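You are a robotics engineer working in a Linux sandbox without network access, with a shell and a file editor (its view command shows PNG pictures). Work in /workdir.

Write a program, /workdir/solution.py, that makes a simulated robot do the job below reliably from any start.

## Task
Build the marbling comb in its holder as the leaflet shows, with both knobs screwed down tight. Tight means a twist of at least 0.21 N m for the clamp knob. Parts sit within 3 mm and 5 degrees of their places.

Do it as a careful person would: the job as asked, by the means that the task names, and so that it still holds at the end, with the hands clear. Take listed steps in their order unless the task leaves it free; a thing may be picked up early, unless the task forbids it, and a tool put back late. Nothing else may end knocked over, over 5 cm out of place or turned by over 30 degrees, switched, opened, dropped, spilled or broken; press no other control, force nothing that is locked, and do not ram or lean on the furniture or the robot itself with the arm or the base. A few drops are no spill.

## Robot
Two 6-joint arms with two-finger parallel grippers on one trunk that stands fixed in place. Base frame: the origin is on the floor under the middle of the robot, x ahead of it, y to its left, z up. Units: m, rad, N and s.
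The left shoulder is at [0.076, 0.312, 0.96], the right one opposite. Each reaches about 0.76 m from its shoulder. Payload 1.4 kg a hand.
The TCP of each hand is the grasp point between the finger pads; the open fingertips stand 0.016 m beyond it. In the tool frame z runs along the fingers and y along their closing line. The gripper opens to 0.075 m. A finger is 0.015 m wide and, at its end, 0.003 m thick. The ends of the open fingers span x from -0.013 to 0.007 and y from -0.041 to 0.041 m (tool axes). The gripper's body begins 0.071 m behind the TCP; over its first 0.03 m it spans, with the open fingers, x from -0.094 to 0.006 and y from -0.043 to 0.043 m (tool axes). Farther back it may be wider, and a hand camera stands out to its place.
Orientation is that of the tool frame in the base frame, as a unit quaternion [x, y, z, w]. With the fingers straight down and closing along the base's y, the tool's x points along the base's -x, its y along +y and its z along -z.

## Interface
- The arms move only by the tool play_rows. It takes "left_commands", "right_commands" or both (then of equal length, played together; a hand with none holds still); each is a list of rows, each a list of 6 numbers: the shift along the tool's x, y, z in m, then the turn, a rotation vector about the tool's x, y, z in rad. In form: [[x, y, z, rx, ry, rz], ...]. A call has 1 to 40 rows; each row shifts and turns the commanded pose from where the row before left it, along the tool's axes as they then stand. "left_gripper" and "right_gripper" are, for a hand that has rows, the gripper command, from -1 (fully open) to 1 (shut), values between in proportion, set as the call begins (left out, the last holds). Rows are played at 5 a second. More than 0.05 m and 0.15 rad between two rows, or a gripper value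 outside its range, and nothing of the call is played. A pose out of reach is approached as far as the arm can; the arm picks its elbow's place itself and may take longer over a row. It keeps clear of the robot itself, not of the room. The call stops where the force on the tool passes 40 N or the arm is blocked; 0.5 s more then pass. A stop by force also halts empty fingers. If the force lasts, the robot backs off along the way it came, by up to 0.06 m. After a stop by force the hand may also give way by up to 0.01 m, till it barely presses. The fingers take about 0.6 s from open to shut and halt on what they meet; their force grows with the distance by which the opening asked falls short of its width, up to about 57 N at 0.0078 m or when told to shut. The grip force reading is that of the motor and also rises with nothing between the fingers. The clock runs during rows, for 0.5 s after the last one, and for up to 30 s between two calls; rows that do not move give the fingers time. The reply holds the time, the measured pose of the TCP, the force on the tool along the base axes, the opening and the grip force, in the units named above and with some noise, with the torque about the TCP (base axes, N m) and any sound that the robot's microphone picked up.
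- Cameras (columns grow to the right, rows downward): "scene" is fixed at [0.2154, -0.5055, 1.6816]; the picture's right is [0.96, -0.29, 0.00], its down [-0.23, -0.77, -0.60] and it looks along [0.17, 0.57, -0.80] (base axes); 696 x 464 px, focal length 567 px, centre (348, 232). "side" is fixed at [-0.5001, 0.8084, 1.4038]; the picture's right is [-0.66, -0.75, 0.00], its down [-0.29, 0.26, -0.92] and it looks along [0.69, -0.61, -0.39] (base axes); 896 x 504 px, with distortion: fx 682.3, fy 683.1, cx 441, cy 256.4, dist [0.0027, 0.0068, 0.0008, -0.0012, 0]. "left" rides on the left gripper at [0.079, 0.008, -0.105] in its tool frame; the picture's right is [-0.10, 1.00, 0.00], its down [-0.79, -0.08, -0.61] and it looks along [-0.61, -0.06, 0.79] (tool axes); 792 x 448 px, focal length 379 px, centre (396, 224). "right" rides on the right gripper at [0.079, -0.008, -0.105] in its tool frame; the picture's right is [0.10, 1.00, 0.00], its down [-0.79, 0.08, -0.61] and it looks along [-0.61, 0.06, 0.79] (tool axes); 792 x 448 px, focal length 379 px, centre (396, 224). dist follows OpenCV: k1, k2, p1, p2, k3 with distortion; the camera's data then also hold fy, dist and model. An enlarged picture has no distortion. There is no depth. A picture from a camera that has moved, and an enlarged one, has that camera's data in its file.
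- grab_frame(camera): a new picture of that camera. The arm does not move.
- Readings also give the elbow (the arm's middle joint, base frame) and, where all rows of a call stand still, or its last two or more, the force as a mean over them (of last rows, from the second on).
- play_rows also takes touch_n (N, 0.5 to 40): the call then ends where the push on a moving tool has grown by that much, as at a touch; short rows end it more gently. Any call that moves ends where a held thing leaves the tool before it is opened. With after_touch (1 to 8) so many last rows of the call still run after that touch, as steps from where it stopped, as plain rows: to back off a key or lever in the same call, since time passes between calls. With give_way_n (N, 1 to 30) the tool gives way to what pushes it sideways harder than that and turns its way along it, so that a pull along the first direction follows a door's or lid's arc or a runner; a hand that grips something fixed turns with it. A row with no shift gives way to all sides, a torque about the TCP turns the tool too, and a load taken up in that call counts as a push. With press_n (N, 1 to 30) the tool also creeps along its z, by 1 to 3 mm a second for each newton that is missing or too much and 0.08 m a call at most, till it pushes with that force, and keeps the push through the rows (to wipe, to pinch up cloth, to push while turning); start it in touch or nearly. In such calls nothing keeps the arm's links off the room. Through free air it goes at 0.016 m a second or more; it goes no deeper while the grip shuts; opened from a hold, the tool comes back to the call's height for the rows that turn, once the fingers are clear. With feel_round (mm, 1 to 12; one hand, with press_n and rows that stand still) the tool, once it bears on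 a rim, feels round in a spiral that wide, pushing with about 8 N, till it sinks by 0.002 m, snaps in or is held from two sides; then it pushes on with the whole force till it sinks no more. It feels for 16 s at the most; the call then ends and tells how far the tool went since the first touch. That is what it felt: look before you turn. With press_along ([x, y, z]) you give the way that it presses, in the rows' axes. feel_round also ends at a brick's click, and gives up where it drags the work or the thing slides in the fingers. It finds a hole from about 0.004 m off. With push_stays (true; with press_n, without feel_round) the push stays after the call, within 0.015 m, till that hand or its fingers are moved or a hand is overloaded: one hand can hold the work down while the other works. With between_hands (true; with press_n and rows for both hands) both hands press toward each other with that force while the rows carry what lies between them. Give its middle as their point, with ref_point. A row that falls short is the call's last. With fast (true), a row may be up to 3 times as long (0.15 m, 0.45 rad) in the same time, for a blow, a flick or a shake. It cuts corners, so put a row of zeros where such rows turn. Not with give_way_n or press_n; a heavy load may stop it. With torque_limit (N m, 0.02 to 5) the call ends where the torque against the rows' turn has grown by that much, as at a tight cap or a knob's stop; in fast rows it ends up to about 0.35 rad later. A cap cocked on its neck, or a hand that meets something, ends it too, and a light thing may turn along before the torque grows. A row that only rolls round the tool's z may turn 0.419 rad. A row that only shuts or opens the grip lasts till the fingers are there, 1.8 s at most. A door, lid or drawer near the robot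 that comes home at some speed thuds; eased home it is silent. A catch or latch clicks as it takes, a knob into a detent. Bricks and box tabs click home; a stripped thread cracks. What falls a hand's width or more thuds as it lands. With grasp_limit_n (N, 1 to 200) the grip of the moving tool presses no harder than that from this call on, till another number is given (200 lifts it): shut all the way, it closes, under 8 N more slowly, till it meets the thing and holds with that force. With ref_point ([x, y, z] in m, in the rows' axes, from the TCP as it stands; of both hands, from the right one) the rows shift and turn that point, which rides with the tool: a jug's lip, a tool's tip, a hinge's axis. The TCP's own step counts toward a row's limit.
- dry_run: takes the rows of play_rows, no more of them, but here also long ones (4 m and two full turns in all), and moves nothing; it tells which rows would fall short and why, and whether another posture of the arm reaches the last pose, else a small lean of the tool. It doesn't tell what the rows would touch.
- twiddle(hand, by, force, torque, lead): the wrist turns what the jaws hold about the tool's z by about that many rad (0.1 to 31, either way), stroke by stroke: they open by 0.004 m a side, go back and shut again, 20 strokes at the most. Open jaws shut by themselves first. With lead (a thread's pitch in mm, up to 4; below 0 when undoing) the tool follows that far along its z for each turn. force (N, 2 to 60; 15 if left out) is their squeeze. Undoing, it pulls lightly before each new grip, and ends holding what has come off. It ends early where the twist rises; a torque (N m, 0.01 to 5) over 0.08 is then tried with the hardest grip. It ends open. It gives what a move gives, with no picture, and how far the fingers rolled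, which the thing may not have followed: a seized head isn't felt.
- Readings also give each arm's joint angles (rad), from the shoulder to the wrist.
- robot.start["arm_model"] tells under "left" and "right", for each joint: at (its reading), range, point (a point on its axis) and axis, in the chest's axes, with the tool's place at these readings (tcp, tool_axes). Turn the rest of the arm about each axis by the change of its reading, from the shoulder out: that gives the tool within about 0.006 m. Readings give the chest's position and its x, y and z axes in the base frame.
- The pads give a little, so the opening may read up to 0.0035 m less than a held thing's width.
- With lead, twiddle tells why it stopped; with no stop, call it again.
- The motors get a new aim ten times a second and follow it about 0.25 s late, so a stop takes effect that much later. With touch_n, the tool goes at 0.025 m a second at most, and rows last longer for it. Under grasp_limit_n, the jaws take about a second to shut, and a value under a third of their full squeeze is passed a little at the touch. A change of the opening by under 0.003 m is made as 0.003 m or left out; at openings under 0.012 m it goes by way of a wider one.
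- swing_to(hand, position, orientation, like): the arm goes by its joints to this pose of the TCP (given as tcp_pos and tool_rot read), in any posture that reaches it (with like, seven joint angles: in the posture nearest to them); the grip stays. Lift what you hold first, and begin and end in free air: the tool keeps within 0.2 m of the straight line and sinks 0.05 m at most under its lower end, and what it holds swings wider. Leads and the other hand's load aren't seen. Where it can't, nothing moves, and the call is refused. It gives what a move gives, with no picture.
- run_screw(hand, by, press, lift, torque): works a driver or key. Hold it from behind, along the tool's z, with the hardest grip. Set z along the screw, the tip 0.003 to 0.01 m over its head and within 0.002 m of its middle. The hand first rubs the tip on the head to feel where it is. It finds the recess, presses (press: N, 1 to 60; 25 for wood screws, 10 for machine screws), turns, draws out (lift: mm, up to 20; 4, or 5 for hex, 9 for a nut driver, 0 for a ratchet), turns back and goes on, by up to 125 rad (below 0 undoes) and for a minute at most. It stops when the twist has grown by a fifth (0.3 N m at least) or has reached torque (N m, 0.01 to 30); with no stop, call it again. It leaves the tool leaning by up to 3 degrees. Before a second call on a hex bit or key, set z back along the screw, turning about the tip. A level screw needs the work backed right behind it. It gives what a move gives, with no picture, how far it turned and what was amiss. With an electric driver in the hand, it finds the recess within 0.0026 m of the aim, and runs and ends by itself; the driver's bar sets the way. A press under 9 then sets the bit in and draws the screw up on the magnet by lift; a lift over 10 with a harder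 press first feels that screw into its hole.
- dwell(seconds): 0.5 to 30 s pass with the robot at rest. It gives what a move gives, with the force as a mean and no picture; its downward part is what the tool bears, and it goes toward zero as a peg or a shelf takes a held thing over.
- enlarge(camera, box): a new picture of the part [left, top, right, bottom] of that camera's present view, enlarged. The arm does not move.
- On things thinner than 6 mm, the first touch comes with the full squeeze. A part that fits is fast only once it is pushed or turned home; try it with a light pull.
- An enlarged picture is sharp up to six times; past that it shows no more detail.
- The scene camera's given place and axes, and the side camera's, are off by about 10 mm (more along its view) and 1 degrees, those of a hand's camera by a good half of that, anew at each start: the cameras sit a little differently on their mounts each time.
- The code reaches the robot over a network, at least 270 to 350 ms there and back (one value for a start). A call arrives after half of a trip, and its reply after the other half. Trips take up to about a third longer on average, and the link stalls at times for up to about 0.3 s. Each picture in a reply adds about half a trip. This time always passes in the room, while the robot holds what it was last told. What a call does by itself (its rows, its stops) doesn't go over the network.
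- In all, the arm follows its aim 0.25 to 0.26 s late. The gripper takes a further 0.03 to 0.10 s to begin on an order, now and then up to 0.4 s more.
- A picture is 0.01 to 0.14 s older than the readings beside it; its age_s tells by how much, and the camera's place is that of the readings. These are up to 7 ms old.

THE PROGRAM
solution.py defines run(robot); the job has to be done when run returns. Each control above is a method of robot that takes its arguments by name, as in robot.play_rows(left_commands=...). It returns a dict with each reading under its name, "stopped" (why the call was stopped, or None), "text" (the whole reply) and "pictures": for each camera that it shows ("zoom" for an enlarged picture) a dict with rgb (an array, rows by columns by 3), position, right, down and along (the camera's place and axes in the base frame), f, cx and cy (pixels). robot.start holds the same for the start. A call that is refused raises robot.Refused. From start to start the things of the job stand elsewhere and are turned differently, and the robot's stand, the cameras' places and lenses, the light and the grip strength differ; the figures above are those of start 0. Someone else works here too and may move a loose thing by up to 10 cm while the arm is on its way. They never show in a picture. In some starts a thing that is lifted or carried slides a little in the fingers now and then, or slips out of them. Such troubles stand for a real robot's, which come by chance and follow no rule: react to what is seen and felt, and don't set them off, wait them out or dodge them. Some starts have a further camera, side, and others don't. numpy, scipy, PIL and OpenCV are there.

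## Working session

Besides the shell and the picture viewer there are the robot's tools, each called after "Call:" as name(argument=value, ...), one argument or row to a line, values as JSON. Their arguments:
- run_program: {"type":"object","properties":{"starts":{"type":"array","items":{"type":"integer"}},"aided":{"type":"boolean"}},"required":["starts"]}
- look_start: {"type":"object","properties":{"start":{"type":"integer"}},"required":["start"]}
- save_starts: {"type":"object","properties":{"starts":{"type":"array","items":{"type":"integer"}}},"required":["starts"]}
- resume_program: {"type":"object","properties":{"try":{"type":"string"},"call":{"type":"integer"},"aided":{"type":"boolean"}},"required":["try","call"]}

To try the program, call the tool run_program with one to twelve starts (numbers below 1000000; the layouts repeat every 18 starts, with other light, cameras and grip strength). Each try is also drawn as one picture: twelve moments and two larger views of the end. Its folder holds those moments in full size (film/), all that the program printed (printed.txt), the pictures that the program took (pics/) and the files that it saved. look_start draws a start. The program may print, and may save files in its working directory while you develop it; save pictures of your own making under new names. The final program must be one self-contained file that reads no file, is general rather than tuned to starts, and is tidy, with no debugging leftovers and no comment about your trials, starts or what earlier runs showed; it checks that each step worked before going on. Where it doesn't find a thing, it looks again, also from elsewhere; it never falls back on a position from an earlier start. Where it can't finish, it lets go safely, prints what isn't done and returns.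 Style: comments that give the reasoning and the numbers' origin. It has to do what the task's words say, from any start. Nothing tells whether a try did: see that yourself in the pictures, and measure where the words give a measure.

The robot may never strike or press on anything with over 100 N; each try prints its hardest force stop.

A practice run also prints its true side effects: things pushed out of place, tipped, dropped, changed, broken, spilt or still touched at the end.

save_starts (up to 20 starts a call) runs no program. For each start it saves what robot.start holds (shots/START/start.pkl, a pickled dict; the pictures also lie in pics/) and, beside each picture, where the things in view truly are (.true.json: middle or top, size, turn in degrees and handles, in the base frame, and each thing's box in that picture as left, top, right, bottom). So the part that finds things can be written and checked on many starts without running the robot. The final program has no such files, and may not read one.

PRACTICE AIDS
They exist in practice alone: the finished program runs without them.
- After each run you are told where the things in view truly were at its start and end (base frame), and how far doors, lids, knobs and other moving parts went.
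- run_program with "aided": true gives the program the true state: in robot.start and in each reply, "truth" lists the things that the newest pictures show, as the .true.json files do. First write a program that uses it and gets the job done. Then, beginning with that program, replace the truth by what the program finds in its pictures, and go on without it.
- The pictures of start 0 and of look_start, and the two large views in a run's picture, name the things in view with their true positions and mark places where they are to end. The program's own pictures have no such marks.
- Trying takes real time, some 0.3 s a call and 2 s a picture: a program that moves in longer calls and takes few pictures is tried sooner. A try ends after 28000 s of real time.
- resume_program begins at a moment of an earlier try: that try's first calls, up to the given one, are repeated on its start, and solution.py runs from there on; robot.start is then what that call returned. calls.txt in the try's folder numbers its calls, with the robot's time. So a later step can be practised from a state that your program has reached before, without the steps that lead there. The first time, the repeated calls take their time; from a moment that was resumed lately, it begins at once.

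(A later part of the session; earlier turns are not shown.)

Call:
run_program(
  starts=[54,55,56,58,59,61,63,65,66,67,69,70],
)

```text
start 54: the program ran to its end; ended at 801 s after 348 calls; force stops 0; side effects: none; picture: runs/021_start54/film.png
truly, at the start (base frame, m): thin pin middle [0.361, 0.327, 0.774], turned 105.0 degrees; thick pin middle [0.371, 0.288, 0.774], turned 105.0 degrees; thin pin middle [0.399, 0.337, 0.774], turned 105.0 degrees; guide peg middle [0.594, 0.235, 0.751], turned 132.0 degrees; thick pin middle [0.439, 0.348, 0.774], turned 105.0 degrees; thin pin middle [0.448, 0.309, 0.774], turned 105.0 degrees; thick pin middle [0.477, 0.358, 0.774], turned 105.0 degrees; thin pin middle [0.487, 0.319, 0.774], turned 105.0 degrees; thick pin middle [0.479, -0.228, 0.774], turned 96.0 degrees; thin pin middle [0.484, -0.267, 0.774], turned 96.0 degrees; guide peg middle [0.37, -0.21, 0.746], turned -20.0 degrees; thick pin middle [0.523, -0.265, 0.774], turned 96.0 degrees; thin pin middle [0.559, -0.219, 0.774], turned 96.0 degrees; thick pin middle [0.563, -0.261, 0.774], turned 96.0 degrees; thin pin middle [0.6, -0.217, 0.774], turned 96.0 degrees; cork strip middle [0.464, -0.007, 0.754], turned -98.0 degrees
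truly, at the end (base frame, m): thin pin middle [0.359, 0.328, 0.774], turned 103.0 degrees; thick pin middle [0.37, 0.29, 0.774], turned 105.0 degrees; thin pin middle [0.401, 0.338, 0.774], turned 103.0 degrees; guide peg middle [0.574, 0.184, 0.802], turned -113.0 degrees; thick pin middle [0.439, 0.348, 0.774], turned 105.0 degrees; thin pin middle [0.448, 0.309, 0.774], turned 105.0 degrees; thick pin middle [0.477, 0.358, 0.774], turned 105.0 degrees; thin pin middle [0.487, 0.319, 0.774], turned 105.0 degrees; thick pin middle [0.479, -0.228, 0.774], turned 96.0 degrees; thin pin middle [0.484, -0.267, 0.774], turned 96.0 degrees; guide peg middle [0.575, -0.122, 0.802], turned 125.0 degrees; thick pin middle [0.523, -0.265, 0.774], turned 96.0 degrees; thin pin middle [0.559, -0.219, 0.774], turned 96.0 degrees; thick pin middle [0.563, -0.261, 0.774], turned 96.0 degrees; thin pin middle [0.6, -0.217, 0.774], turned 96.0 degrees; cork strip middle [0.412, 0.266, 0.779], turned -65.0 degrees
Trouble: a guide peg is not where it was.
Trouble: the right hand stopped on its way: fell short.
Trouble: the left fingers missed a cork strip.
Trouble: the left fingers missed a cork strip.
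Trouble: the left fingers missed a cork strip.
Trouble: the left fingers missed a cork strip.
Trouble: the left fingers missed a cork strip.
GIVEN UP 15
Trouble: the left fingers missed a cork strip.
Trouble: the left fingers missed a cork strip.
Trouble: the left fingers missed a cork strip.
Trouble: the left fingers missed a cork strip.
Trouble: the left fingers missed a cork strip.
Trouble: the left fingers missed a cork strip.
Not fitted: cork strip, clamp bar, knob, knob

start 55: the program crashed; ended at 1400 s after 589 calls; force stops 0; side effects: comb knob0 is still touched; picture: runs/021_start55/film.png
truly, at the start (base frame, m): thin pin middle [0.478, 0.35, 0.774], turned 85.0 degrees; thick pin middle [0.474, 0.31, 0.774], turned 85.0 degrees; thin pin middle [0.518, 0.346, 0.774], turned 85.0 degrees; guide peg middle [0.477, 0.41, 0.746], turned 66.0 degrees; thick pin middle [0.559, 0.343, 0.774], turned 85.0 degrees; thin pin middle [0.554, 0.303, 0.774], turned 85.0 degrees; thick pin middle [0.597, 0.339, 0.774], turned 85.0 degrees; thin pin middle [0.594, 0.299, 0.774], turned 85.0 degrees; thick pin middle [0.432, -0.197, 0.774], turned 79.0 degrees; thin pin middle [0.426, -0.236, 0.774], turned 79.0 degrees; guide peg middle [0.373, 0.01, 0.746], turned 62.0 degrees; thick pin middle [0.464, -0.246, 0.774], turned 79.0 degrees; thin pin middle [0.512, -0.213, 0.774], turned 79.0 degrees; thick pin middle [0.503, -0.254, 0.774], turned 79.0 degrees; thin pin middle [0.552, -0.222, 0.774], turned 79.0 degrees; cork strip middle [0.526, 0.084, 0.754], turned -93.0 degrees
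truly, at the end (base frame, m): thin pin middle [0.478, 0.35, 0.774], turned 85.0 degrees; thick pin middle [0.474, 0.31, 0.774], turned 85.0 degrees; thin pin middle [0.518, 0.346, 0.774], turned 85.0 degrees; guide peg middle [0.625, 0.234, 0.801], turned 74.0 degrees; thick pin middle [0.559, 0.343, 0.774], turned 85.0 degrees; thin pin middle [0.554, 0.303, 0.774], turned 85.0 degrees; thick pin middle [0.597, 0.339, 0.774], turned 85.0 degrees; thin pin middle [0.594, 0.299, 0.774], turned 85.0 degrees; thick pin middle [0.432, -0.197, 0.774], turned 79.0 degrees; thin pin middle [0.426, -0.236, 0.774], turned 79.0 degrees; guide peg middle [0.626, -0.072, 0.801], turned 135.0 degrees; thick pin middle [0.464, -0.246, 0.774], turned 79.0 degrees; thin pin middle [0.512, -0.213, 0.774], turned 79.0 degrees; thick pin middle [0.503, -0.254, 0.774], turned 79.0 degrees; thin pin middle [0.552, -0.222, 0.774], turned 79.0 degrees; cork strip middle [0.625, 0.082, 0.825], turned -90.0 degrees
Trouble: a cork strip does not seem to sit in its place.
Trouble: a cork strip does not seem to sit in its place.
Traceback (most recent call last):
  File "solution.py", line 2365, in run
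    left = builder.build()
  File "solution.py", line 2341, in build
    if not (ready and self.persist(step, Thing(shape, self.holder.pose @ Pose(np.array(at) * MM)))):
                      ~~~~~~~~~~~~^^^^^^^^^^^^^^^^^^^^^^^^^^^^^^^^^^^^^^^^^^^^^^^^^^^^^^^^^^^^^^^^
  File "solution.py", line 2317, in persist
    step(*place)
    ~~~~^^^^^^^^
  File "solution.py", line 2174, in screw_on
    self.tighten(place)
    ~~~~~~~~~~~~^^^^^^^
  File "solution.py", line 2226, in tighten
    arm.play([arm.aim] * 3 + arc(heading(), first), KNOB_OPENING, hold=2)
    ~~~~~~~~^^^^^^^^^^^^^^^^^^^^^^^^^^^^^^^^^^^^^^^^^^^^^^^^^^^^^^^^^^^^^
  File "solution.py", line 863, in play
    if _ONLINE[0] and self.reply["clock"] > LIMIT[0]: raise TimeoutError  # DEV
                                                      ^^^^^^^^^^^^^^^^^^
TimeoutError

start 56: the program ran to its end; ended at 943 s after 411 calls; force stops 0; side effects: none; picture: runs/021_start56/film.png
truly, at the start (base frame, m): thin pin middle [0.481, 0.295, 0.774], turned 67.0 degrees; thick pin middle [0.466, 0.258, 0.774], turned 67.0 degrees; thin pin middle [0.518, 0.28, 0.774], turned 67.0 degrees; guide peg middle [0.503, -0.067, 0.746], turned 113.0 degrees; thick pin middle [0.557, 0.264, 0.774], turned 67.0 degrees; thin pin middle [0.54, 0.227, 0.774], turned 67.0 degrees; thick pin middle [0.592, 0.249, 0.774], turned 67.0 degrees; thin pin middle [0.577, 0.212, 0.774], turned 67.0 degrees; thick pin middle [0.485, -0.317, 0.774], turned 100.0 degrees; thin pin middle [0.493, -0.355, 0.774], turned 100.0 degrees; guide peg middle [0.714, -0.304, 0.746], turned -160.0 degrees; thick pin middle [0.532, -0.35, 0.774], turned 100.0 degrees; thin pin middle [0.565, -0.302, 0.774], turned 100.0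 degrees; thick pin middle [0.571, -0.343, 0.774], turned 100.0 degrees; thin pin middle [0.605, -0.296, 0.774], turned 100.0 degrees; cork strip middle [0.438, -0.031, 0.754], turned -85.0 degrees
truly, at the end (base frame, m): thin pin middle [0.481, 0.295, 0.774], turned 67.0 degrees; thick pin middle [0.466, 0.258, 0.774], turned 67.0 degrees; thin pin middle [0.518, 0.28, 0.774], turned 67.0 degrees; guide peg middle [0.574, 0.082, 0.802], turned 114.0 degrees; thick pin middle [0.557, 0.264, 0.774], turned 67.0 degrees; thin pin middle [0.54, 0.227, 0.774], turned 67.0 degrees; thick pin middle [0.592, 0.249, 0.774], turned 67.0 degrees; thin pin middle [0.577, 0.212, 0.774], turned 67.0 degrees; thick pin middle [0.487, -0.318, 0.774], turned 100.0 degrees; thin pin middle [0.493, -0.355, 0.774], turned 100.0 degrees; guide peg middle [0.575, -0.223, 0.802], turned -150.0 degrees; thick pin middle [0.532, -0.35, 0.774], turned 100.0 degrees; thin pin middle [0.565, -0.302, 0.774], turned 100.0 degrees; thick pin middle [0.571, -0.343, 0.774], turned 100.0 degrees; thin pin middle [0.605, -0.296, 0.774], turned 100.0 degrees; cork strip middle [0.399, -0.085, 0.777], turned -95.0 degrees
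Trouble: a guide peg is not where it was.
Trouble: a cork strip does not seem to sit in its place.
Trouble: something is in the way of the left hand.
Trouble: a cork strip does not seem to sit in its place.
Trouble: a strip is not in sight.
Trouble: a strip is not in sight.
Trouble: a cork strip is not where it was.
GIVEN UP 15
Not fitted: cork strip, clamp bar, knob, knob

start 58: the program crashed; ended at 1402 s after 547 calls; force stops 0; side effects: comb knob0 is still touched; picture: runs/021_start58/film.png
truly, at the start (base frame, m): thin pin middle [0.501, 0.266, 0.774], turned 96.0 degrees; thick pin middle [0.505, 0.227, 0.774], turned 96.0 degrees; thin pin middle [0.54, 0.271, 0.774], turned 96.0 degrees; guide peg middle [0.335, 0.051, 0.746], turned 38.0 degrees; thick pin middle [0.581, 0.276, 0.774], turned 96.0 degrees; thin pin middle [0.584, 0.235, 0.774], turned 96.0 degrees; thick pin middle [0.62, 0.279, 0.774], turned 96.0 degrees; thin pin middle [0.624, 0.239, 0.774], turned 96.0 degrees; thick pin middle [0.403, -0.316, 0.774], turned 97.0 degrees; thin pin middle [0.41, -0.355, 0.774], turned 97.0 degrees; guide peg middle [0.353, -0.226, 0.746], turned 105.0 degrees; thick pin middle [0.449, -0.351, 0.774], turned 97.0 degrees; thin pin middle [0.484, -0.305, 0.774], turned 97.0 degrees; thick pin middle [0.489, -0.346, 0.774], turned 97.0 degrees; thin pin middle [0.524, -0.3, 0.774], turned 97.0 degrees; cork strip middle [0.485, -0.042, 0.754], turned -91.0 degrees
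truly, at the end (base frame, m): thin pin middle [0.501, 0.266, 0.774], turned 96.0 degrees; thick pin middle [0.505, 0.227, 0.774], turned 96.0 degrees; thin pin middle [0.54, 0.271, 0.774], turned 96.0 degrees; guide peg middle [0.575, 0.084, 0.802], turned 46.0 degrees; thick pin middle [0.581, 0.276, 0.774], turned 96.0 degrees; thin pin middle [0.584, 0.235, 0.774], turned 96.0 degrees; thick pin middle [0.62, 0.279, 0.774], turned 96.0 degrees; thin pin middle [0.624, 0.239, 0.774], turned 96.0 degrees; thick pin middle [0.403, -0.316, 0.774], turned 97.0 degrees; thin pin middle [0.41, -0.355, 0.774], turned 97.0 degrees; guide peg middle [0.574, -0.222, 0.802], turned 87.0 degrees; thick pin middle [0.449, -0.351, 0.774], turned 97.0 degrees; thin pin middle [0.484, -0.305, 0.774], turned 97.0 degrees; thick pin middle [0.489, -0.346, 0.774], turned 97.0 degrees; thin pin middle [0.524, -0.3, 0.774], turned 97.0 degrees; cork strip middle [0.575, -0.068, 0.825], turned -90.0 degrees
Trouble: something is in the way of the left hand.
Trouble: something is in the way of the left hand.
Traceback (most recent call last):
  File "solution.py", line 2365, in run
    left = builder.build()
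  File "solution.py", line 2341, in build
    if not (ready and self.persist(step, Thing(shape, self.holder.pose @ Pose(np.array(at) * MM)))):
                      ~~~~~~~~~~~~^^^^^^^^^^^^^^^^^^^^^^^^^^^^^^^^^^^^^^^^^^^^^^^^^^^^^^^^^^^^^^^^
  File "solution.py", line 2317, in persist
    step(*place)
    ~~~~^^^^^^^^
  File "solution.py", line 2174, in screw_on
    self.tighten(place)
    ~~~~~~~~~~~~^^^^^^^
  File "solution.py", line 2240, in tighten
    arm.play([arm.command(tool(aim))], hold=3)
    ~~~~~~~~^^^^^^^^^^^^^^^^^^^^^^^^^^^^^^^^^^
  File "solution.py", line 863, in play
    if _ONLINE[0] and self.reply["clock"] > LIMIT[0]: raise TimeoutError  # DEV
                                                      ^^^^^^^^^^^^^^^^^^
TimeoutError

start 59: the program crashed; ended at 1401 s after 550 calls; force stops 0; side effects: comb knob0 is still touched; picture: runs/021_start59/film.png
truly, at the start (base frame, m): thin pin middle [0.395, 0.298, 0.774], turned 52.0 degrees; thick pin middle [0.37, 0.267, 0.774], turned 52.0 degrees; thin pin middle [0.427, 0.274, 0.774], turned 52.0 degrees; guide peg middle [0.512, 0.092, 0.746], turned -116.0 degrees; thick pin middle [0.46, 0.249, 0.774], turned 52.0 degrees; thin pin middle [0.434, 0.218, 0.774], turned 52.0 degrees; thick pin middle [0.49, 0.225, 0.774], turned 52.0 degrees; thin pin middle [0.465, 0.193, 0.774], turned 52.0 degrees; thick pin middle [0.371, -0.232, 0.774], turned 89.0 degrees; thin pin middle [0.372, -0.271, 0.774], turned 89.0 degrees; guide peg middle [0.607, -0.255, 0.746], turned -50.0 degrees; thick pin middle [0.411, -0.274, 0.774], turned 89.0 degrees; thin pin middle [0.452, -0.232, 0.774], turned 89.0 degrees; thick pin middle [0.451, -0.274, 0.774], turned 89.0 degrees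; thin pin middle [0.493, -0.234, 0.774], turned 89.0 degrees; cork strip middle [0.437, -0.013, 0.754], turned -90.0 degrees
truly, at the end (base frame, m): thin pin middle [0.395, 0.298, 0.774], turned 52.0 degrees; thick pin middle [0.37, 0.267, 0.774], turned 52.0 degrees; thin pin middle [0.427, 0.274, 0.774], turned 52.0 degrees; guide peg middle [0.574, 0.134, 0.801], turned 22.0 degrees; thick pin middle [0.46, 0.249, 0.774], turned 52.0 degrees; thin pin middle [0.434, 0.218, 0.774], turned 52.0 degrees; thick pin middle [0.49, 0.225, 0.774], turned 52.0 degrees; thin pin middle [0.465, 0.193, 0.774], turned 52.0 degrees; thick pin middle [0.371, -0.232, 0.774], turned 89.0 degrees; thin pin middle [0.372, -0.271, 0.774], turned 89.0 degrees; guide peg middle [0.574, -0.172, 0.801], turned 167.0 degrees; thick pin middle [0.411, -0.274, 0.774], turned 89.0 degrees; thin pin middle [0.452, -0.232, 0.774], turned 89.0 degrees; thick pin middle [0.451, -0.274, 0.774], turned 89.0 degrees; thin pin middle [0.493, -0.234, 0.774], turned 89.0 degrees; cork strip middle [0.575, -0.019, 0.825], turned -90.0 degrees
Trouble: a clamp bar does not seem to sit in its place.
Trouble: a clamp bar is not where it was.
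Trouble: a knob does not go over its stud.
Traceback (most recent call last):
  File "solution.py", line 2365, in run
    left = builder.build()
  File "solution.py", line 2341, in build
    if not (ready and self.persist(step, Thing(shape, self.holder.pose @ Pose(np.array(at) * MM)))):
                      ~~~~~~~~~~~~^^^^^^^^^^^^^^^^^^^^^^^^^^^^^^^^^^^^^^^^^^^^^^^^^^^^^^^^^^^^^^^^
  File "solution.py", line 2317, in persist
    step(*place)
    ~~~~^^^^^^^^
  File "solution.py", line 2174, in screw_on
    self.tighten(place)
    ~~~~~~~~~~~~^^^^^^^
  File "solution.py", line 2240, in tighten
    arm.play([arm.command(tool(aim))], hold=3)
    ~~~~~~~~^^^^^^^^^^^^^^^^^^^^^^^^^^^^^^^^^^
  File "solution.py", line 863, in play
    if _ONLINE[0] and self.reply["clock"] > LIMIT[0]: raise TimeoutError  # DEV
                                                      ^^^^^^^^^^^^^^^^^^
TimeoutError

start 61: the program ran to its end; ended at 604 s after 251 calls; force stops 0; side effects: none; picture: runs/021_start61/film.png
truly, at the start (base frame, m): thin pin middle [0.344, 0.284, 0.774], turned 94.0 degrees; thick pin middle [0.347, 0.244, 0.774], turned 94.0 degrees; thin pin middle [0.384, 0.286, 0.774], turned 94.0 degrees; guide peg middle [0.563, 0.323, 0.746], turned -158.0 degrees; thick pin middle [0.425, 0.29, 0.774], turned 94.0 degrees; thin pin middle [0.427, 0.249, 0.774], turned 94.0 degrees; thick pin middle [0.464, 0.291, 0.774], turned 94.0 degrees; thin pin middle [0.466, 0.251, 0.774], turned 94.0 degrees; thick pin middle [0.437, -0.191, 0.774], turned 77.0 degrees; thin pin middle [0.429, -0.23, 0.774], turned 77.0 degrees; guide peg middle [0.305, 0.035, 0.746], turned 137.0 degrees; thick pin middle [0.467, -0.241, 0.774], turned 77.0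 degrees; thin pin middle [0.516, -0.208, 0.774], turned 77.0 degrees; thick pin middle [0.506, -0.249, 0.774], turned 77.0 degrees; thin pin middle [0.556, -0.218, 0.774], turned 77.0 degrees; cork strip middle [0.461, 0.017, 0.754], turned -95.0 degrees
truly, at the end (base frame, m): thin pin middle [0.343, 0.283, 0.774], turned 109.0 degrees; thick pin middle [0.347, 0.244, 0.774], turned 94.0 degrees; thin pin middle [0.386, 0.289, 0.774], turned 110.0 degrees; guide peg middle [0.574, 0.183, 0.802], turned 70.0 degrees; thick pin middle [0.425, 0.29, 0.774], turned 94.0 degrees; thin pin middle [0.428, 0.252, 0.774], turned 77.0 degrees; thick pin middle [0.464, 0.291, 0.774], turned 94.0 degrees; thin pin middle [0.466, 0.251, 0.774], turned 94.0 degrees; thick pin middle [0.437, -0.191, 0.774], turned 77.0 degrees; thin pin middle [0.429, -0.23, 0.774], turned 77.0 degrees; guide peg middle [0.574, -0.123, 0.802], turned 113.0 degrees; thick pin middle [0.467, -0.241, 0.774], turned 77.0 degrees; thin pin middle [0.516, -0.208, 0.774], turned 77.0 degrees; thick pin middle [0.506, -0.249, 0.774], turned 77.0 degrees; thin pin middle [0.556, -0.218, 0.774], turned 77.0 degrees; cork strip middle [0.433, 0.205, 0.78], turned -50.0 degrees
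Trouble: the right hand stopped on its way: fell short.
Trouble: the left fingers missed a cork strip.
Trouble: the left fingers missed a cork strip.
Trouble: the left fingers missed a cork strip.
Trouble: the left fingers missed a cork strip.
Trouble: the left fingers missed a cork strip.
GIVEN UP 15
Trouble: the left fingers missed a cork strip.
Trouble: the left fingers missed a cork strip.
Trouble: the left fingers missed a cork strip.
Trouble: the left fingers missed a cork strip.
Trouble: the left fingers missed a cork strip.
Trouble: the left fingers missed a cork strip.
Not fitted: cork strip, clamp bar, knob, knob

start 63: the program crashed; ended at 1402 s after 591 calls; force stops 0; side effects: comb knob0 is still touched; picture: runs/021_start63/film.png
truly, at the start (base frame, m): thin pin middle [0.441, 0.342, 0.774], turned 120.0 degrees; thick pin middle [0.461, 0.308, 0.774], turned 120.0 degrees; thin pin middle [0.475, 0.362, 0.774], turned 120.0 degrees; guide peg middle [0.748, 0.389, 0.746], turned 40.0 degrees; thick pin middle [0.511, 0.384, 0.774], turned 120.0 degrees; thin pin middle [0.53, 0.348, 0.774], turned 120.0 degrees; thick pin middle [0.544, 0.403, 0.774], turned 120.0 degrees; thin pin middle [0.565, 0.368, 0.774], turned 120.0 degrees; thick pin middle [0.448, -0.148, 0.774], turned 88.0 degrees; thin pin middle [0.448, -0.187, 0.774], turned 88.0 degrees; guide peg middle [0.359, 0.03, 0.746], turned -106.0 degrees; thick pin middle [0.487, -0.19, 0.774], turned 88.0 degrees; thin pin middle [0.529, -0.149, 0.774], turned 88.0 degrees; thick pin middle [0.527, -0.191, 0.774], turned 88.0 degrees; thin pin middle [0.57, -0.152, 0.774], turned 88.0 degrees; cork strip middle [0.499, 0.057, 0.754], turned -91.0 degrees
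truly, at the end (base frame, m): thin pin middle [0.441, 0.342, 0.774], turned 120.0 degrees; thick pin middle [0.461, 0.308, 0.774], turned 120.0 degrees; thin pin middle [0.475, 0.362, 0.774], turned 120.0 degrees; guide peg middle [0.626, 0.234, 0.801], turned -16.0 degrees; thick pin middle [0.511, 0.384, 0.774], turned 120.0 degrees; thin pin middle [0.53, 0.348, 0.774], turned 120.0 degrees; thick pin middle [0.544, 0.403, 0.774], turned 120.0 degrees; thin pin middle [0.565, 0.368, 0.774], turned 120.0 degrees; thick pin middle [0.448, -0.148, 0.774], turned 88.0 degrees; thin pin middle [0.448, -0.187, 0.774], turned 88.0 degrees; guide peg middle [0.626, -0.071, 0.801], turned 100.0 degrees; thick pin middle [0.487, -0.19, 0.774], turned 88.0 degrees; thin pin middle [0.529, -0.149, 0.774], turned 88.0 degrees; thick pin middle [0.527, -0.191, 0.774], turned 88.0 degrees; thin pin middle [0.57, -0.152, 0.774], turned 88.0 degrees; cork strip middle [0.625, 0.081, 0.825], turned -90.0 degrees
Trouble: a guide peg is not where it was.
Trouble: a knob is not where it was.
Trouble: a cork strip has slipped out of the fingers.
Trouble: a cork strip does not seem to sit in its place.
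Trouble: a clamp bar does not seem to sit in its place.
Traceback (most recent call last):
  File "solution.py", line 2365, in run
    left = builder.build()
  File "solution.py", line 2341, in build
    if not (ready and self.persist(step, Thing(shape, self.holder.pose @ Pose(np.array(at) * MM)))):
                      ~~~~~~~~~~~~^^^^^^^^^^^^^^^^^^^^^^^^^^^^^^^^^^^^^^^^^^^^^^^^^^^^^^^^^^^^^^^^
  File "solution.py", line 2317, in persist
    step(*place)
    ~~~~^^^^^^^^
  File "solution.py", line 2174, in screw_on
    self.tighten(place)
    ~~~~~~~~~~~~^^^^^^^
  File "solution.py", line 2232, in tighten
    stopped = arm.play(arc(first, least, 1.5 * MM), hold=2, torque_limit=0.12)
  File "solution.py", line 863, in play
    if _ONLINE[0] and self.reply["clock"] > LIMIT[0]: raise TimeoutError  # DEV
                                                      ^^^^^^^^^^^^^^^^^^
TimeoutError

start 65: the program ran to its end; ended at 1120 s after 467 calls; force stops 0; side effects: none; picture: runs/021_start65/film.png
truly, at the start (base frame, m): thin pin middle [0.416, 0.231, 0.774], turned 67.0 degrees; thick pin middle [0.401, 0.195, 0.774], turned 67.0 degrees; thin pin middle [0.453, 0.216, 0.774], turned 67.0 degrees; guide peg middle [0.305, 0.142, 0.746], turned 47.0 degrees; thick pin middle [0.492, 0.2, 0.774], turned 67.0 degrees; thin pin middle [0.475, 0.163, 0.774], turned 67.0 degrees; thick pin middle [0.527, 0.185, 0.774], turned 67.0 degrees; thin pin middle [0.511, 0.148, 0.774], turned 67.0 degrees; thick pin middle [0.449, -0.314, 0.774], turned 99.0 degrees; thin pin middle [0.456, -0.353, 0.774], turned 99.0 degrees; guide peg middle [0.629, -0.381, 0.746], turned -54.0 degrees; thick pin middle [0.495, -0.349, 0.774], turned 99.0 degrees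; thin pin middle [0.529, -0.301, 0.774], turned 99.0 degrees; thick pin middle [0.535, -0.343, 0.774], turned 99.0 degrees; thin pin middle [0.569, -0.296, 0.774], turned 99.0 degrees; cork strip middle [0.464, -0.066, 0.754], turned -97.0 degrees
truly, at the end (base frame, m): thin pin middle [0.416, 0.231, 0.774], turned 67.0 degrees; thick pin middle [0.401, 0.195, 0.774], turned 67.0 degrees; thin pin middle [0.453, 0.216, 0.774], turned 67.0 degrees; guide peg middle [0.574, 0.084, 0.802], turned 54.0 degrees; thick pin middle [0.492, 0.2, 0.774], turned 67.0 degrees; thin pin middle [0.475, 0.163, 0.774], turned 67.0 degrees; thick pin middle [0.527, 0.185, 0.774], turned 67.0 degrees; thin pin middle [0.511, 0.148, 0.774], turned 67.0 degrees; thick pin middle [0.448, -0.313, 0.774], turned 105.0 degrees; thin pin middle [0.454, -0.355, 0.774], turned 88.0 degrees; guide peg middle [0.574, -0.223, 0.802], turned 85.0 degrees; thick pin middle [0.493, -0.346, 0.774], turned 112.0 degrees; thin pin middle [0.529, -0.301, 0.774], turned 99.0 degrees; thick pin middle [0.535, -0.34, 0.774], turned 99.0 degrees; thin pin middle [0.568, -0.297, 0.774], turned 98.0 degrees; cork strip middle [0.375, -0.176, 0.754], turned -90.0 degrees
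Trouble: something is in the way of the right hand.
Trouble: a knob is not where it was.
Trouble: a knob is not where it was.
Trouble: a knob is not where it was.
Trouble: a clamp bar is not where it was.
Trouble: a clamp bar is not where it was.
Trouble: a knob is not where it was.
Trouble: the left hand stopped on its way: fell short.
Trouble: the right fingers missed a cork strip.
Trouble: the right fingers missed a cork strip.
Trouble: the right fingers missed a cork strip.
Trouble: the right fingers missed a cork strip.
Trouble: the right fingers missed a cork strip.
GIVEN UP 15
Trouble: the right fingers missed a cork strip.
Trouble: the right fingers missed a cork strip.
Trouble: the right fingers missed a cork strip.
Trouble: the right fingers missed a cork strip.
Trouble: the right fingers missed a cork strip.
Trouble: the right fingers missed a cork strip.
Not fitted: cork strip, clamp bar, knob, knob

start 66: the program crashed; ended at 1403 s after 653 calls; force stops 0; side effects: none; picture: runs/021_start66/film.png
truly, at the start (base frame, m): thin pin middle [0.487, 0.236, 0.774], turned 99.0 degrees; thick pin middle [0.493, 0.197, 0.774], turned 99.0 degrees; thin pin middle [0.527, 0.242, 0.774], turned 99.0 degrees; guide peg middle [0.544, 0.312, 0.746], turned 51.0 degrees; thick pin middle [0.567, 0.249, 0.774], turned 99.0 degrees; thin pin middle [0.572, 0.209, 0.774], turned 99.0 degrees; thick pin middle [0.606, 0.254, 0.774], turned 99.0 degrees; thin pin middle [0.612, 0.214, 0.774], turned 99.0 degrees; thick pin middle [0.448, -0.321, 0.774], turned 94.0 degrees; thin pin middle [0.452, -0.36, 0.774], turned 94.0 degrees; guide peg middle [0.421, -0.118, 0.746], turned 2.0 degrees; thick pin middle [0.491, -0.36, 0.774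], turned 94.0 degrees; thin pin middle [0.529, -0.315, 0.774], turned 94.0 degrees; thick pin middle [0.531, -0.357, 0.774], turned 94.0 degrees; thin pin middle [0.57, -0.314, 0.774], turned 94.0 degrees; cork strip middle [0.563, -0.112, 0.754], turned -93.0 degrees
truly, at the end (base frame, m): thin pin middle [0.487, 0.236, 0.774], turned 99.0 degrees; thick pin middle [0.493, 0.197, 0.774], turned 99.0 degrees; thin pin middle [0.527, 0.242, 0.774], turned 99.0 degrees; thick pin middle [0.567, 0.249, 0.774], turned 99.0 degrees; thin pin middle [0.572, 0.209, 0.774], turned 99.0 degrees; thick pin middle [0.606, 0.254, 0.774], turned 99.0 degrees; thin pin middle [0.612, 0.214, 0.774], turned 99.0 degrees; thick pin middle [0.448, -0.321, 0.774], turned 94.0 degrees; thin pin middle [0.452, -0.36, 0.774], turned 94.0 degrees; guide peg middle [0.675, -0.222, 0.801], turned 100.0 degrees; thick pin middle [0.491, -0.36, 0.774], turned 94.0 degrees; thin pin middle [0.529, -0.315, 0.774], turned 94.0 degrees; thick pin middle [0.531, -0.357, 0.774], turned 94.0 degrees; thin pin middle [0.57, -0.314, 0.774], turned 94.0 degrees; cork strip middle [0.676, -0.069, 0.825], turned -90.0 degrees; comb handle middle [0.676, -0.069, 0.847], turned -90.0 degrees
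Trouble: the right fingers missed a knob.
Trouble: a cork strip does not seem to sit in its place.
Trouble: a knob is out of reach.
Trouble: a knob is out of reach.
Trouble: a knob is out of reach.
Trouble: a knob is not where it was.
Trouble: a knob is out of reach.
Trouble: a knob is out of reach.
GIVEN UP 18
Traceback (most recent call last):
  File "solution.py", line 2365, in run
    left = builder.build()
  File "solution.py", line 2342, in build
    note("GIVEN UP", done); print("GIVEN UP", done); self.persist(self.recover)  # DEV
                                                     ~~~~~~~~~~~~^^^^^^^^^^^^^^
  File "solution.py", line 2317, in persist
    step(*place)
    ~~~~^^^^^^^^
  File "solution.py", line 2308, in recover
    views += self.sweep(arm, 4)
  File "solution.py", line 1283, in sweep
    self.go(arm, poses[best], 0.0, hold=1)
    ~~~~~~~^^^^^^^^^^^^^^^^^^^^^^^^^^^^^^^
  File "solution.py", line 1206, in go
    self.park(other)
    ~~~~~~~~~^^^^^^^
  File "solution.py", line 1219, in park
    self.go(arm, spot(arm.side, 0.28, 0.43, 0.98, 10, 12), hold=1)
    ~~~~~~~^^^^^^^^^^^^^^^^^^^^^^^^^^^^^^^^^^^^^^^^^^^^^^^^^^^^^^^
  File "solution.py", line 1211, in go
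    stopped = arm.swing(*way, pace=min(pace, safe), opening=opening, **options)
  File "solution.py", line 906, in swing
    return self.play(aims, **options)
           ~~~~~~~~~^^^^^^^^^^^^^^^^^
  File "solution.py", line 863, in play
    if _ONLINE[0] and self.reply["clock"] > LIMIT[0]: raise TimeoutError  # DEV
                                                      ^^^^^^^^^^^^^^^^^^
TimeoutError

start 67: the program ran to its end; ended at 1264 s after 536 calls; force stops 0; side effects: none; picture: runs/021_start67/film.png
truly, at the start (base frame, m): thin pin middle [0.44, 0.207, 0.774], turned 78.0 degrees; thick pin middle [0.432, 0.168, 0.774], turned 78.0 degrees; thin pin middle [0.48, 0.199, 0.774], turned 78.0 degrees; guide peg middle [0.697, 0.24, 0.746], turned -93.0 degrees; thick pin middle [0.52, 0.191, 0.774], turned 78.0 degrees; thin pin middle [0.51, 0.151, 0.774], turned 78.0 degrees; thick pin middle [0.558, 0.182, 0.774], turned 78.0 degrees; thin pin middle [0.549, 0.143, 0.774], turned 78.0 degrees; thick pin middle [0.471, -0.299, 0.774], turned 72.0 degrees; thin pin middle [0.46, -0.337, 0.774], turned 72.0 degrees; guide peg middle [0.38, -0.39, 0.746], turned -172.0 degrees; thick pin middle [0.496, -0.351, 0.774], turned 72.0 degrees; thin pin middle [0.548, -0.324, 0.774], turned 72.0 degrees; thick pin middle [0.534, -0.363, 0.774], turned 72.0 degrees; thin pin middle [0.586, -0.338, 0.774], turned 72.0 degrees; cork strip middle [0.521, -0.081, 0.754], turned -96.0 degrees
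truly, at the end (base frame, m): thin pin middle [0.44, 0.207, 0.774], turned 78.0 degrees; thick pin middle [0.432, 0.168, 0.774], turned 78.0 degrees; thin pin middle [0.48, 0.199, 0.774], turned 78.0 degrees; guide peg middle [0.626, 0.084, 0.802], turned 60.0 degrees; thick pin middle [0.52, 0.191, 0.774], turned 78.0 degrees; thin pin middle [0.51, 0.151, 0.774], turned 78.0 degrees; thick pin middle [0.558, 0.182, 0.774], turned 78.0 degrees; thin pin middle [0.549, 0.143, 0.774], turned 78.0 degrees; thick pin middle [0.47, -0.299, 0.774], turned 72.0 degrees; thin pin middle [0.46, -0.337, 0.774], turned 72.0 degrees; guide peg middle [0.624, -0.222, 0.802], turned 89.0 degrees; thick pin middle [0.496, -0.351, 0.774], turned 72.0 degrees; thin pin middle [0.548, -0.324, 0.774], turned 72.0 degrees; thick pin middle [0.534, -0.364, 0.774], turned 72.0 degrees; thin pin middle [0.586, -0.338, 0.774], turned 72.0 degrees; cork strip middle [0.386, -0.158, 0.742], turned -95.0 degrees
Trouble: a knob is out of reach.
Trouble: a knob is out of reach.
Trouble: a clamp bar is out of reach.
Trouble: a clamp bar is out of reach.
Trouble: a knob is not where it was.
Trouble: a clamp bar is out of reach.
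Trouble: something is in the way of the right hand.
Trouble: something is in the way of the right hand.
Trouble: the left hand stopped on its way: fell short.
Trouble: the right fingers missed a cork strip.
Trouble: the right fingers missed a cork strip.
Trouble: the right fingers missed a cork strip.
GIVEN UP 15
Trouble: the right fingers missed a cork strip.
Trouble: the right fingers missed a cork strip.
Trouble: the right fingers missed a cork strip.
Trouble: the right fingers missed a cork strip.
Trouble: the right fingers missed a cork strip.
Trouble: the right fingers missed a cork strip.
Not fitted: cork strip, clamp bar, knob, knob

start 69: the program ran to its end; ended at 1309 s after 515 calls; force stops 0; side effects: none; picture: runs/021_start69/film.png
truly, at the start (base frame, m): thin pin middle [0.451, 0.241, 0.774], turned 90.0 degrees; thick pin middle [0.451, 0.201, 0.774], turned 90.0 degrees; thin pin middle [0.491, 0.241, 0.774], turned 90.0 degrees; guide peg middle [0.368, 0.074, 0.746], turned 157.0 degrees; thick pin middle [0.533, 0.242, 0.774], turned 90.0 degrees; thin pin middle [0.531, 0.201, 0.774], turned 90.0 degrees; thick pin middle [0.571, 0.241, 0.774], turned 90.0 degrees; thin pin middle [0.571, 0.201, 0.774], turned 90.0 degrees; thick pin middle [0.471, -0.301, 0.774], turned 98.0 degrees; thin pin middle [0.478, -0.339, 0.774], turned 98.0 degrees; guide peg middle [0.391, -0.245, 0.746], turned -14.0 degrees; thick pin middle [0.517, -0.336, 0.774], turned 98.0 degrees; thin pin middle [0.552, -0.289, 0.774], turned 98.0 degrees; thick pin middle [0.557, -0.331, 0.774], turned 98.0 degrees; thin pin middle [0.592, -0.284, 0.774], turned 98.0 degrees; cork strip middle [0.505, 0.001, 0.754], turned -91.0 degrees
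truly, at the end (base frame, m): thin pin middle [0.451, 0.241, 0.774], turned 90.0 degrees; thick pin middle [0.451, 0.201, 0.774], turned 90.0 degrees; thin pin middle [0.491, 0.241, 0.774], turned 90.0 degrees; guide peg middle [0.625, 0.134, 0.801], turned 42.0 degrees; thick pin middle [0.533, 0.242, 0.774], turned 90.0 degrees; thin pin middle [0.531, 0.201, 0.774], turned 90.0 degrees; thick pin middle [0.571, 0.241, 0.774], turned 90.0 degrees; thin pin middle [0.571, 0.201, 0.774], turned 90.0 degrees; thick pin middle [0.471, -0.301, 0.774], turned 98.0 degrees; thin pin middle [0.478, -0.339, 0.774], turned 98.0 degrees; guide peg middle [0.624, -0.171, 0.801], turned 30.0 degrees; thick pin middle [0.517, -0.336, 0.774], turned 98.0 degrees; thin pin middle [0.552, -0.289, 0.774], turned 98.0 degrees; thick pin middle [0.557, -0.331, 0.774], turned 98.0 degrees; thin pin middle [0.592, -0.284, 0.774], turned 98.0 degrees; cork strip middle [0.625, -0.018, 0.825], turned -90.0 degrees
Trouble: a cork strip does not seem to sit in its place.
The comb is built and both knobs are tight.

start 70: the program crashed; ended at 1402 s after 634 calls; force stops 0; side effects: none; picture: runs/021_start70/film.png
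truly, at the start (base frame, m): thin pin middle [0.491, 0.284, 0.774], turned 97.0 degrees; thick pin middle [0.496, 0.244, 0.774], turned 97.0 degrees; thin pin middle [0.53, 0.289, 0.774], turned 97.0 degrees; guide peg middle [0.373, 0.242, 0.746], turned -155.0 degrees; thick pin middle [0.571, 0.295, 0.774], turned 97.0 degrees; thin pin middle [0.575, 0.254, 0.774], turned 97.0 degrees; thick pin middle [0.61, 0.299, 0.774], turned 97.0 degrees; thin pin middle [0.615, 0.259, 0.774], turned 97.0 degrees; thick pin middle [0.473, -0.278, 0.774], turned 120.0 degrees; thin pin middle [0.494, -0.312, 0.774], turned 120.0 degrees; guide peg middle [0.561, -0.122, 0.746], turned 170.0 degrees; thick pin middle [0.529, -0.293, 0.774], turned 120.0 degrees; thin pin middle [0.543, -0.236, 0.774], turned 120.0 degrees; thick pin middle [0.563, -0.273, 0.774], turned 120.0 degrees; thin pin middle [0.578, -0.217, 0.774], turned 120.0 degrees; cork strip middle [0.508, 0.03, 0.754], turned -90.0 degrees
truly, at the end (base frame, m): thin pin middle [0.491, 0.284, 0.774], turned 97.0 degrees; thick pin middle [0.496, 0.244, 0.774], turned 97.0 degrees; thin pin middle [0.53, 0.289, 0.774], turned 97.0 degrees; guide peg middle [0.624, 0.183, 0.801], turned 80.0 degrees; thick pin middle [0.571, 0.295, 0.774], turned 97.0 degrees; thin pin middle [0.575, 0.254, 0.774], turned 97.0 degrees; thick pin middle [0.61, 0.299, 0.774], turned 97.0 degrees; thin pin middle [0.615, 0.259, 0.774], turned 97.0 degrees; thick pin middle [0.473, -0.278, 0.774], turned 120.0 degrees; thin pin middle [0.494, -0.312, 0.774], turned 120.0 degrees; guide peg middle [0.624, -0.122, 0.801], turned 104.0 degrees; thick pin middle [0.529, -0.293, 0.774], turned 120.0 degrees; thin pin middle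 [0.543, -0.236, 0.774], turned 120.0 degrees; thick pin middle [0.563, -0.273, 0.774], turned 120.0 degrees; thin pin middle [0.578, -0.217, 0.774], turned 120.0 degrees; cork strip middle [0.624, 0.031, 0.825], turned -90.0 degrees
Trouble: a guide peg is not where it was.
Trouble: a knob is not where it was.
Trouble: a knob is not where it was.
Trouble: a knob is not where it was.
Trouble: a knob is not where it was.
Trouble: a knob is not where it was.
Trouble: a knob is not where it was.
Trouble: a cork strip does not seem to sit in its place.
Trouble: a knob is not where it was.
Trouble: a knob is not where it was.
Trouble: a knob is not where it was.
Trouble: a knob is not where it was.
Trouble: a knob is not where it was.
Trouble: a knob is not where it was.
GIVEN UP 17
Trouble: a knob is not where it was.
Trouble: a knob is not where it was.
Trouble: a knob is not where it was.
Traceback (most recent call last):
  File "solution.py", line 2365, in run
    left = builder.build()
  File "solution.py", line 2341, in build
    if not (ready and self.persist(step, Thing(shape, self.holder.pose @ Pose(np.array(at) * MM)))):
                      ~~~~~~~~~~~~^^^^^^^^^^^^^^^^^^^^^^^^^^^^^^^^^^^^^^^^^^^^^^^^^^^^^^^^^^^^^^^^
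  File "solution.py", line 2316, in persist
    self.recover(*place)
    ~~~~~~~~~~~~^^^^^^^^
  File "solution.py", line 2308, in recover
    views += self.sweep(arm, 4)
  File "solution.py", line 1283, in sweep
    self.go(arm, poses[best], 0.0, hold=1)
    ~~~~~~~^^^^^^^^^^^^^^^^^^^^^^^^^^^^^^^
  File "solution.py", line 1211, in go
    stopped = arm.swing(*way, pace=min(pace, safe), opening=opening, **options)
  File "solution.py", line 906, in swing
    return self.play(aims, **options)
           ~~~~~~~~~^^^^^^^^^^^^^^^^^
  File "solution.py", line 863, in play
    if _ONLINE[0] and self.reply["clock"] > LIMIT[0]: raise TimeoutError  # DEV
                                                      ^^^^^^^^^^^^^^^^^^
TimeoutError
```

```bash
cd /workdir; ls; wc -l src/*; ls runs | tail -20
```

```text
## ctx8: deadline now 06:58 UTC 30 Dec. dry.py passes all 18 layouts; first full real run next
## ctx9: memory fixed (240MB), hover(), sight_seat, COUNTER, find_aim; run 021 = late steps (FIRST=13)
build.py
dev
pics
runs
shots
solution.py
src
src_020
start0
v
    42 src/05_dev.py
   306 src/10_geometry.py
   269 src/20_vision.py
   104 src/25_parts.py
   346 src/30_arm.py
   326 src/40_bench.py
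   374 src/50_handling.py
   148 src/55_raking.py
   444 src/60_building.py
     9 src/90_run.py
  2368 total
020_start42
020_start44
020_start45
020_start46
020_start47
020_start48
020_start50
020_start52
021_start54
021_start55
021_start56
021_start58
021_start59
021_start61
021_start63
021_start65
021_start66
021_start67
021_start69
021_start70
```

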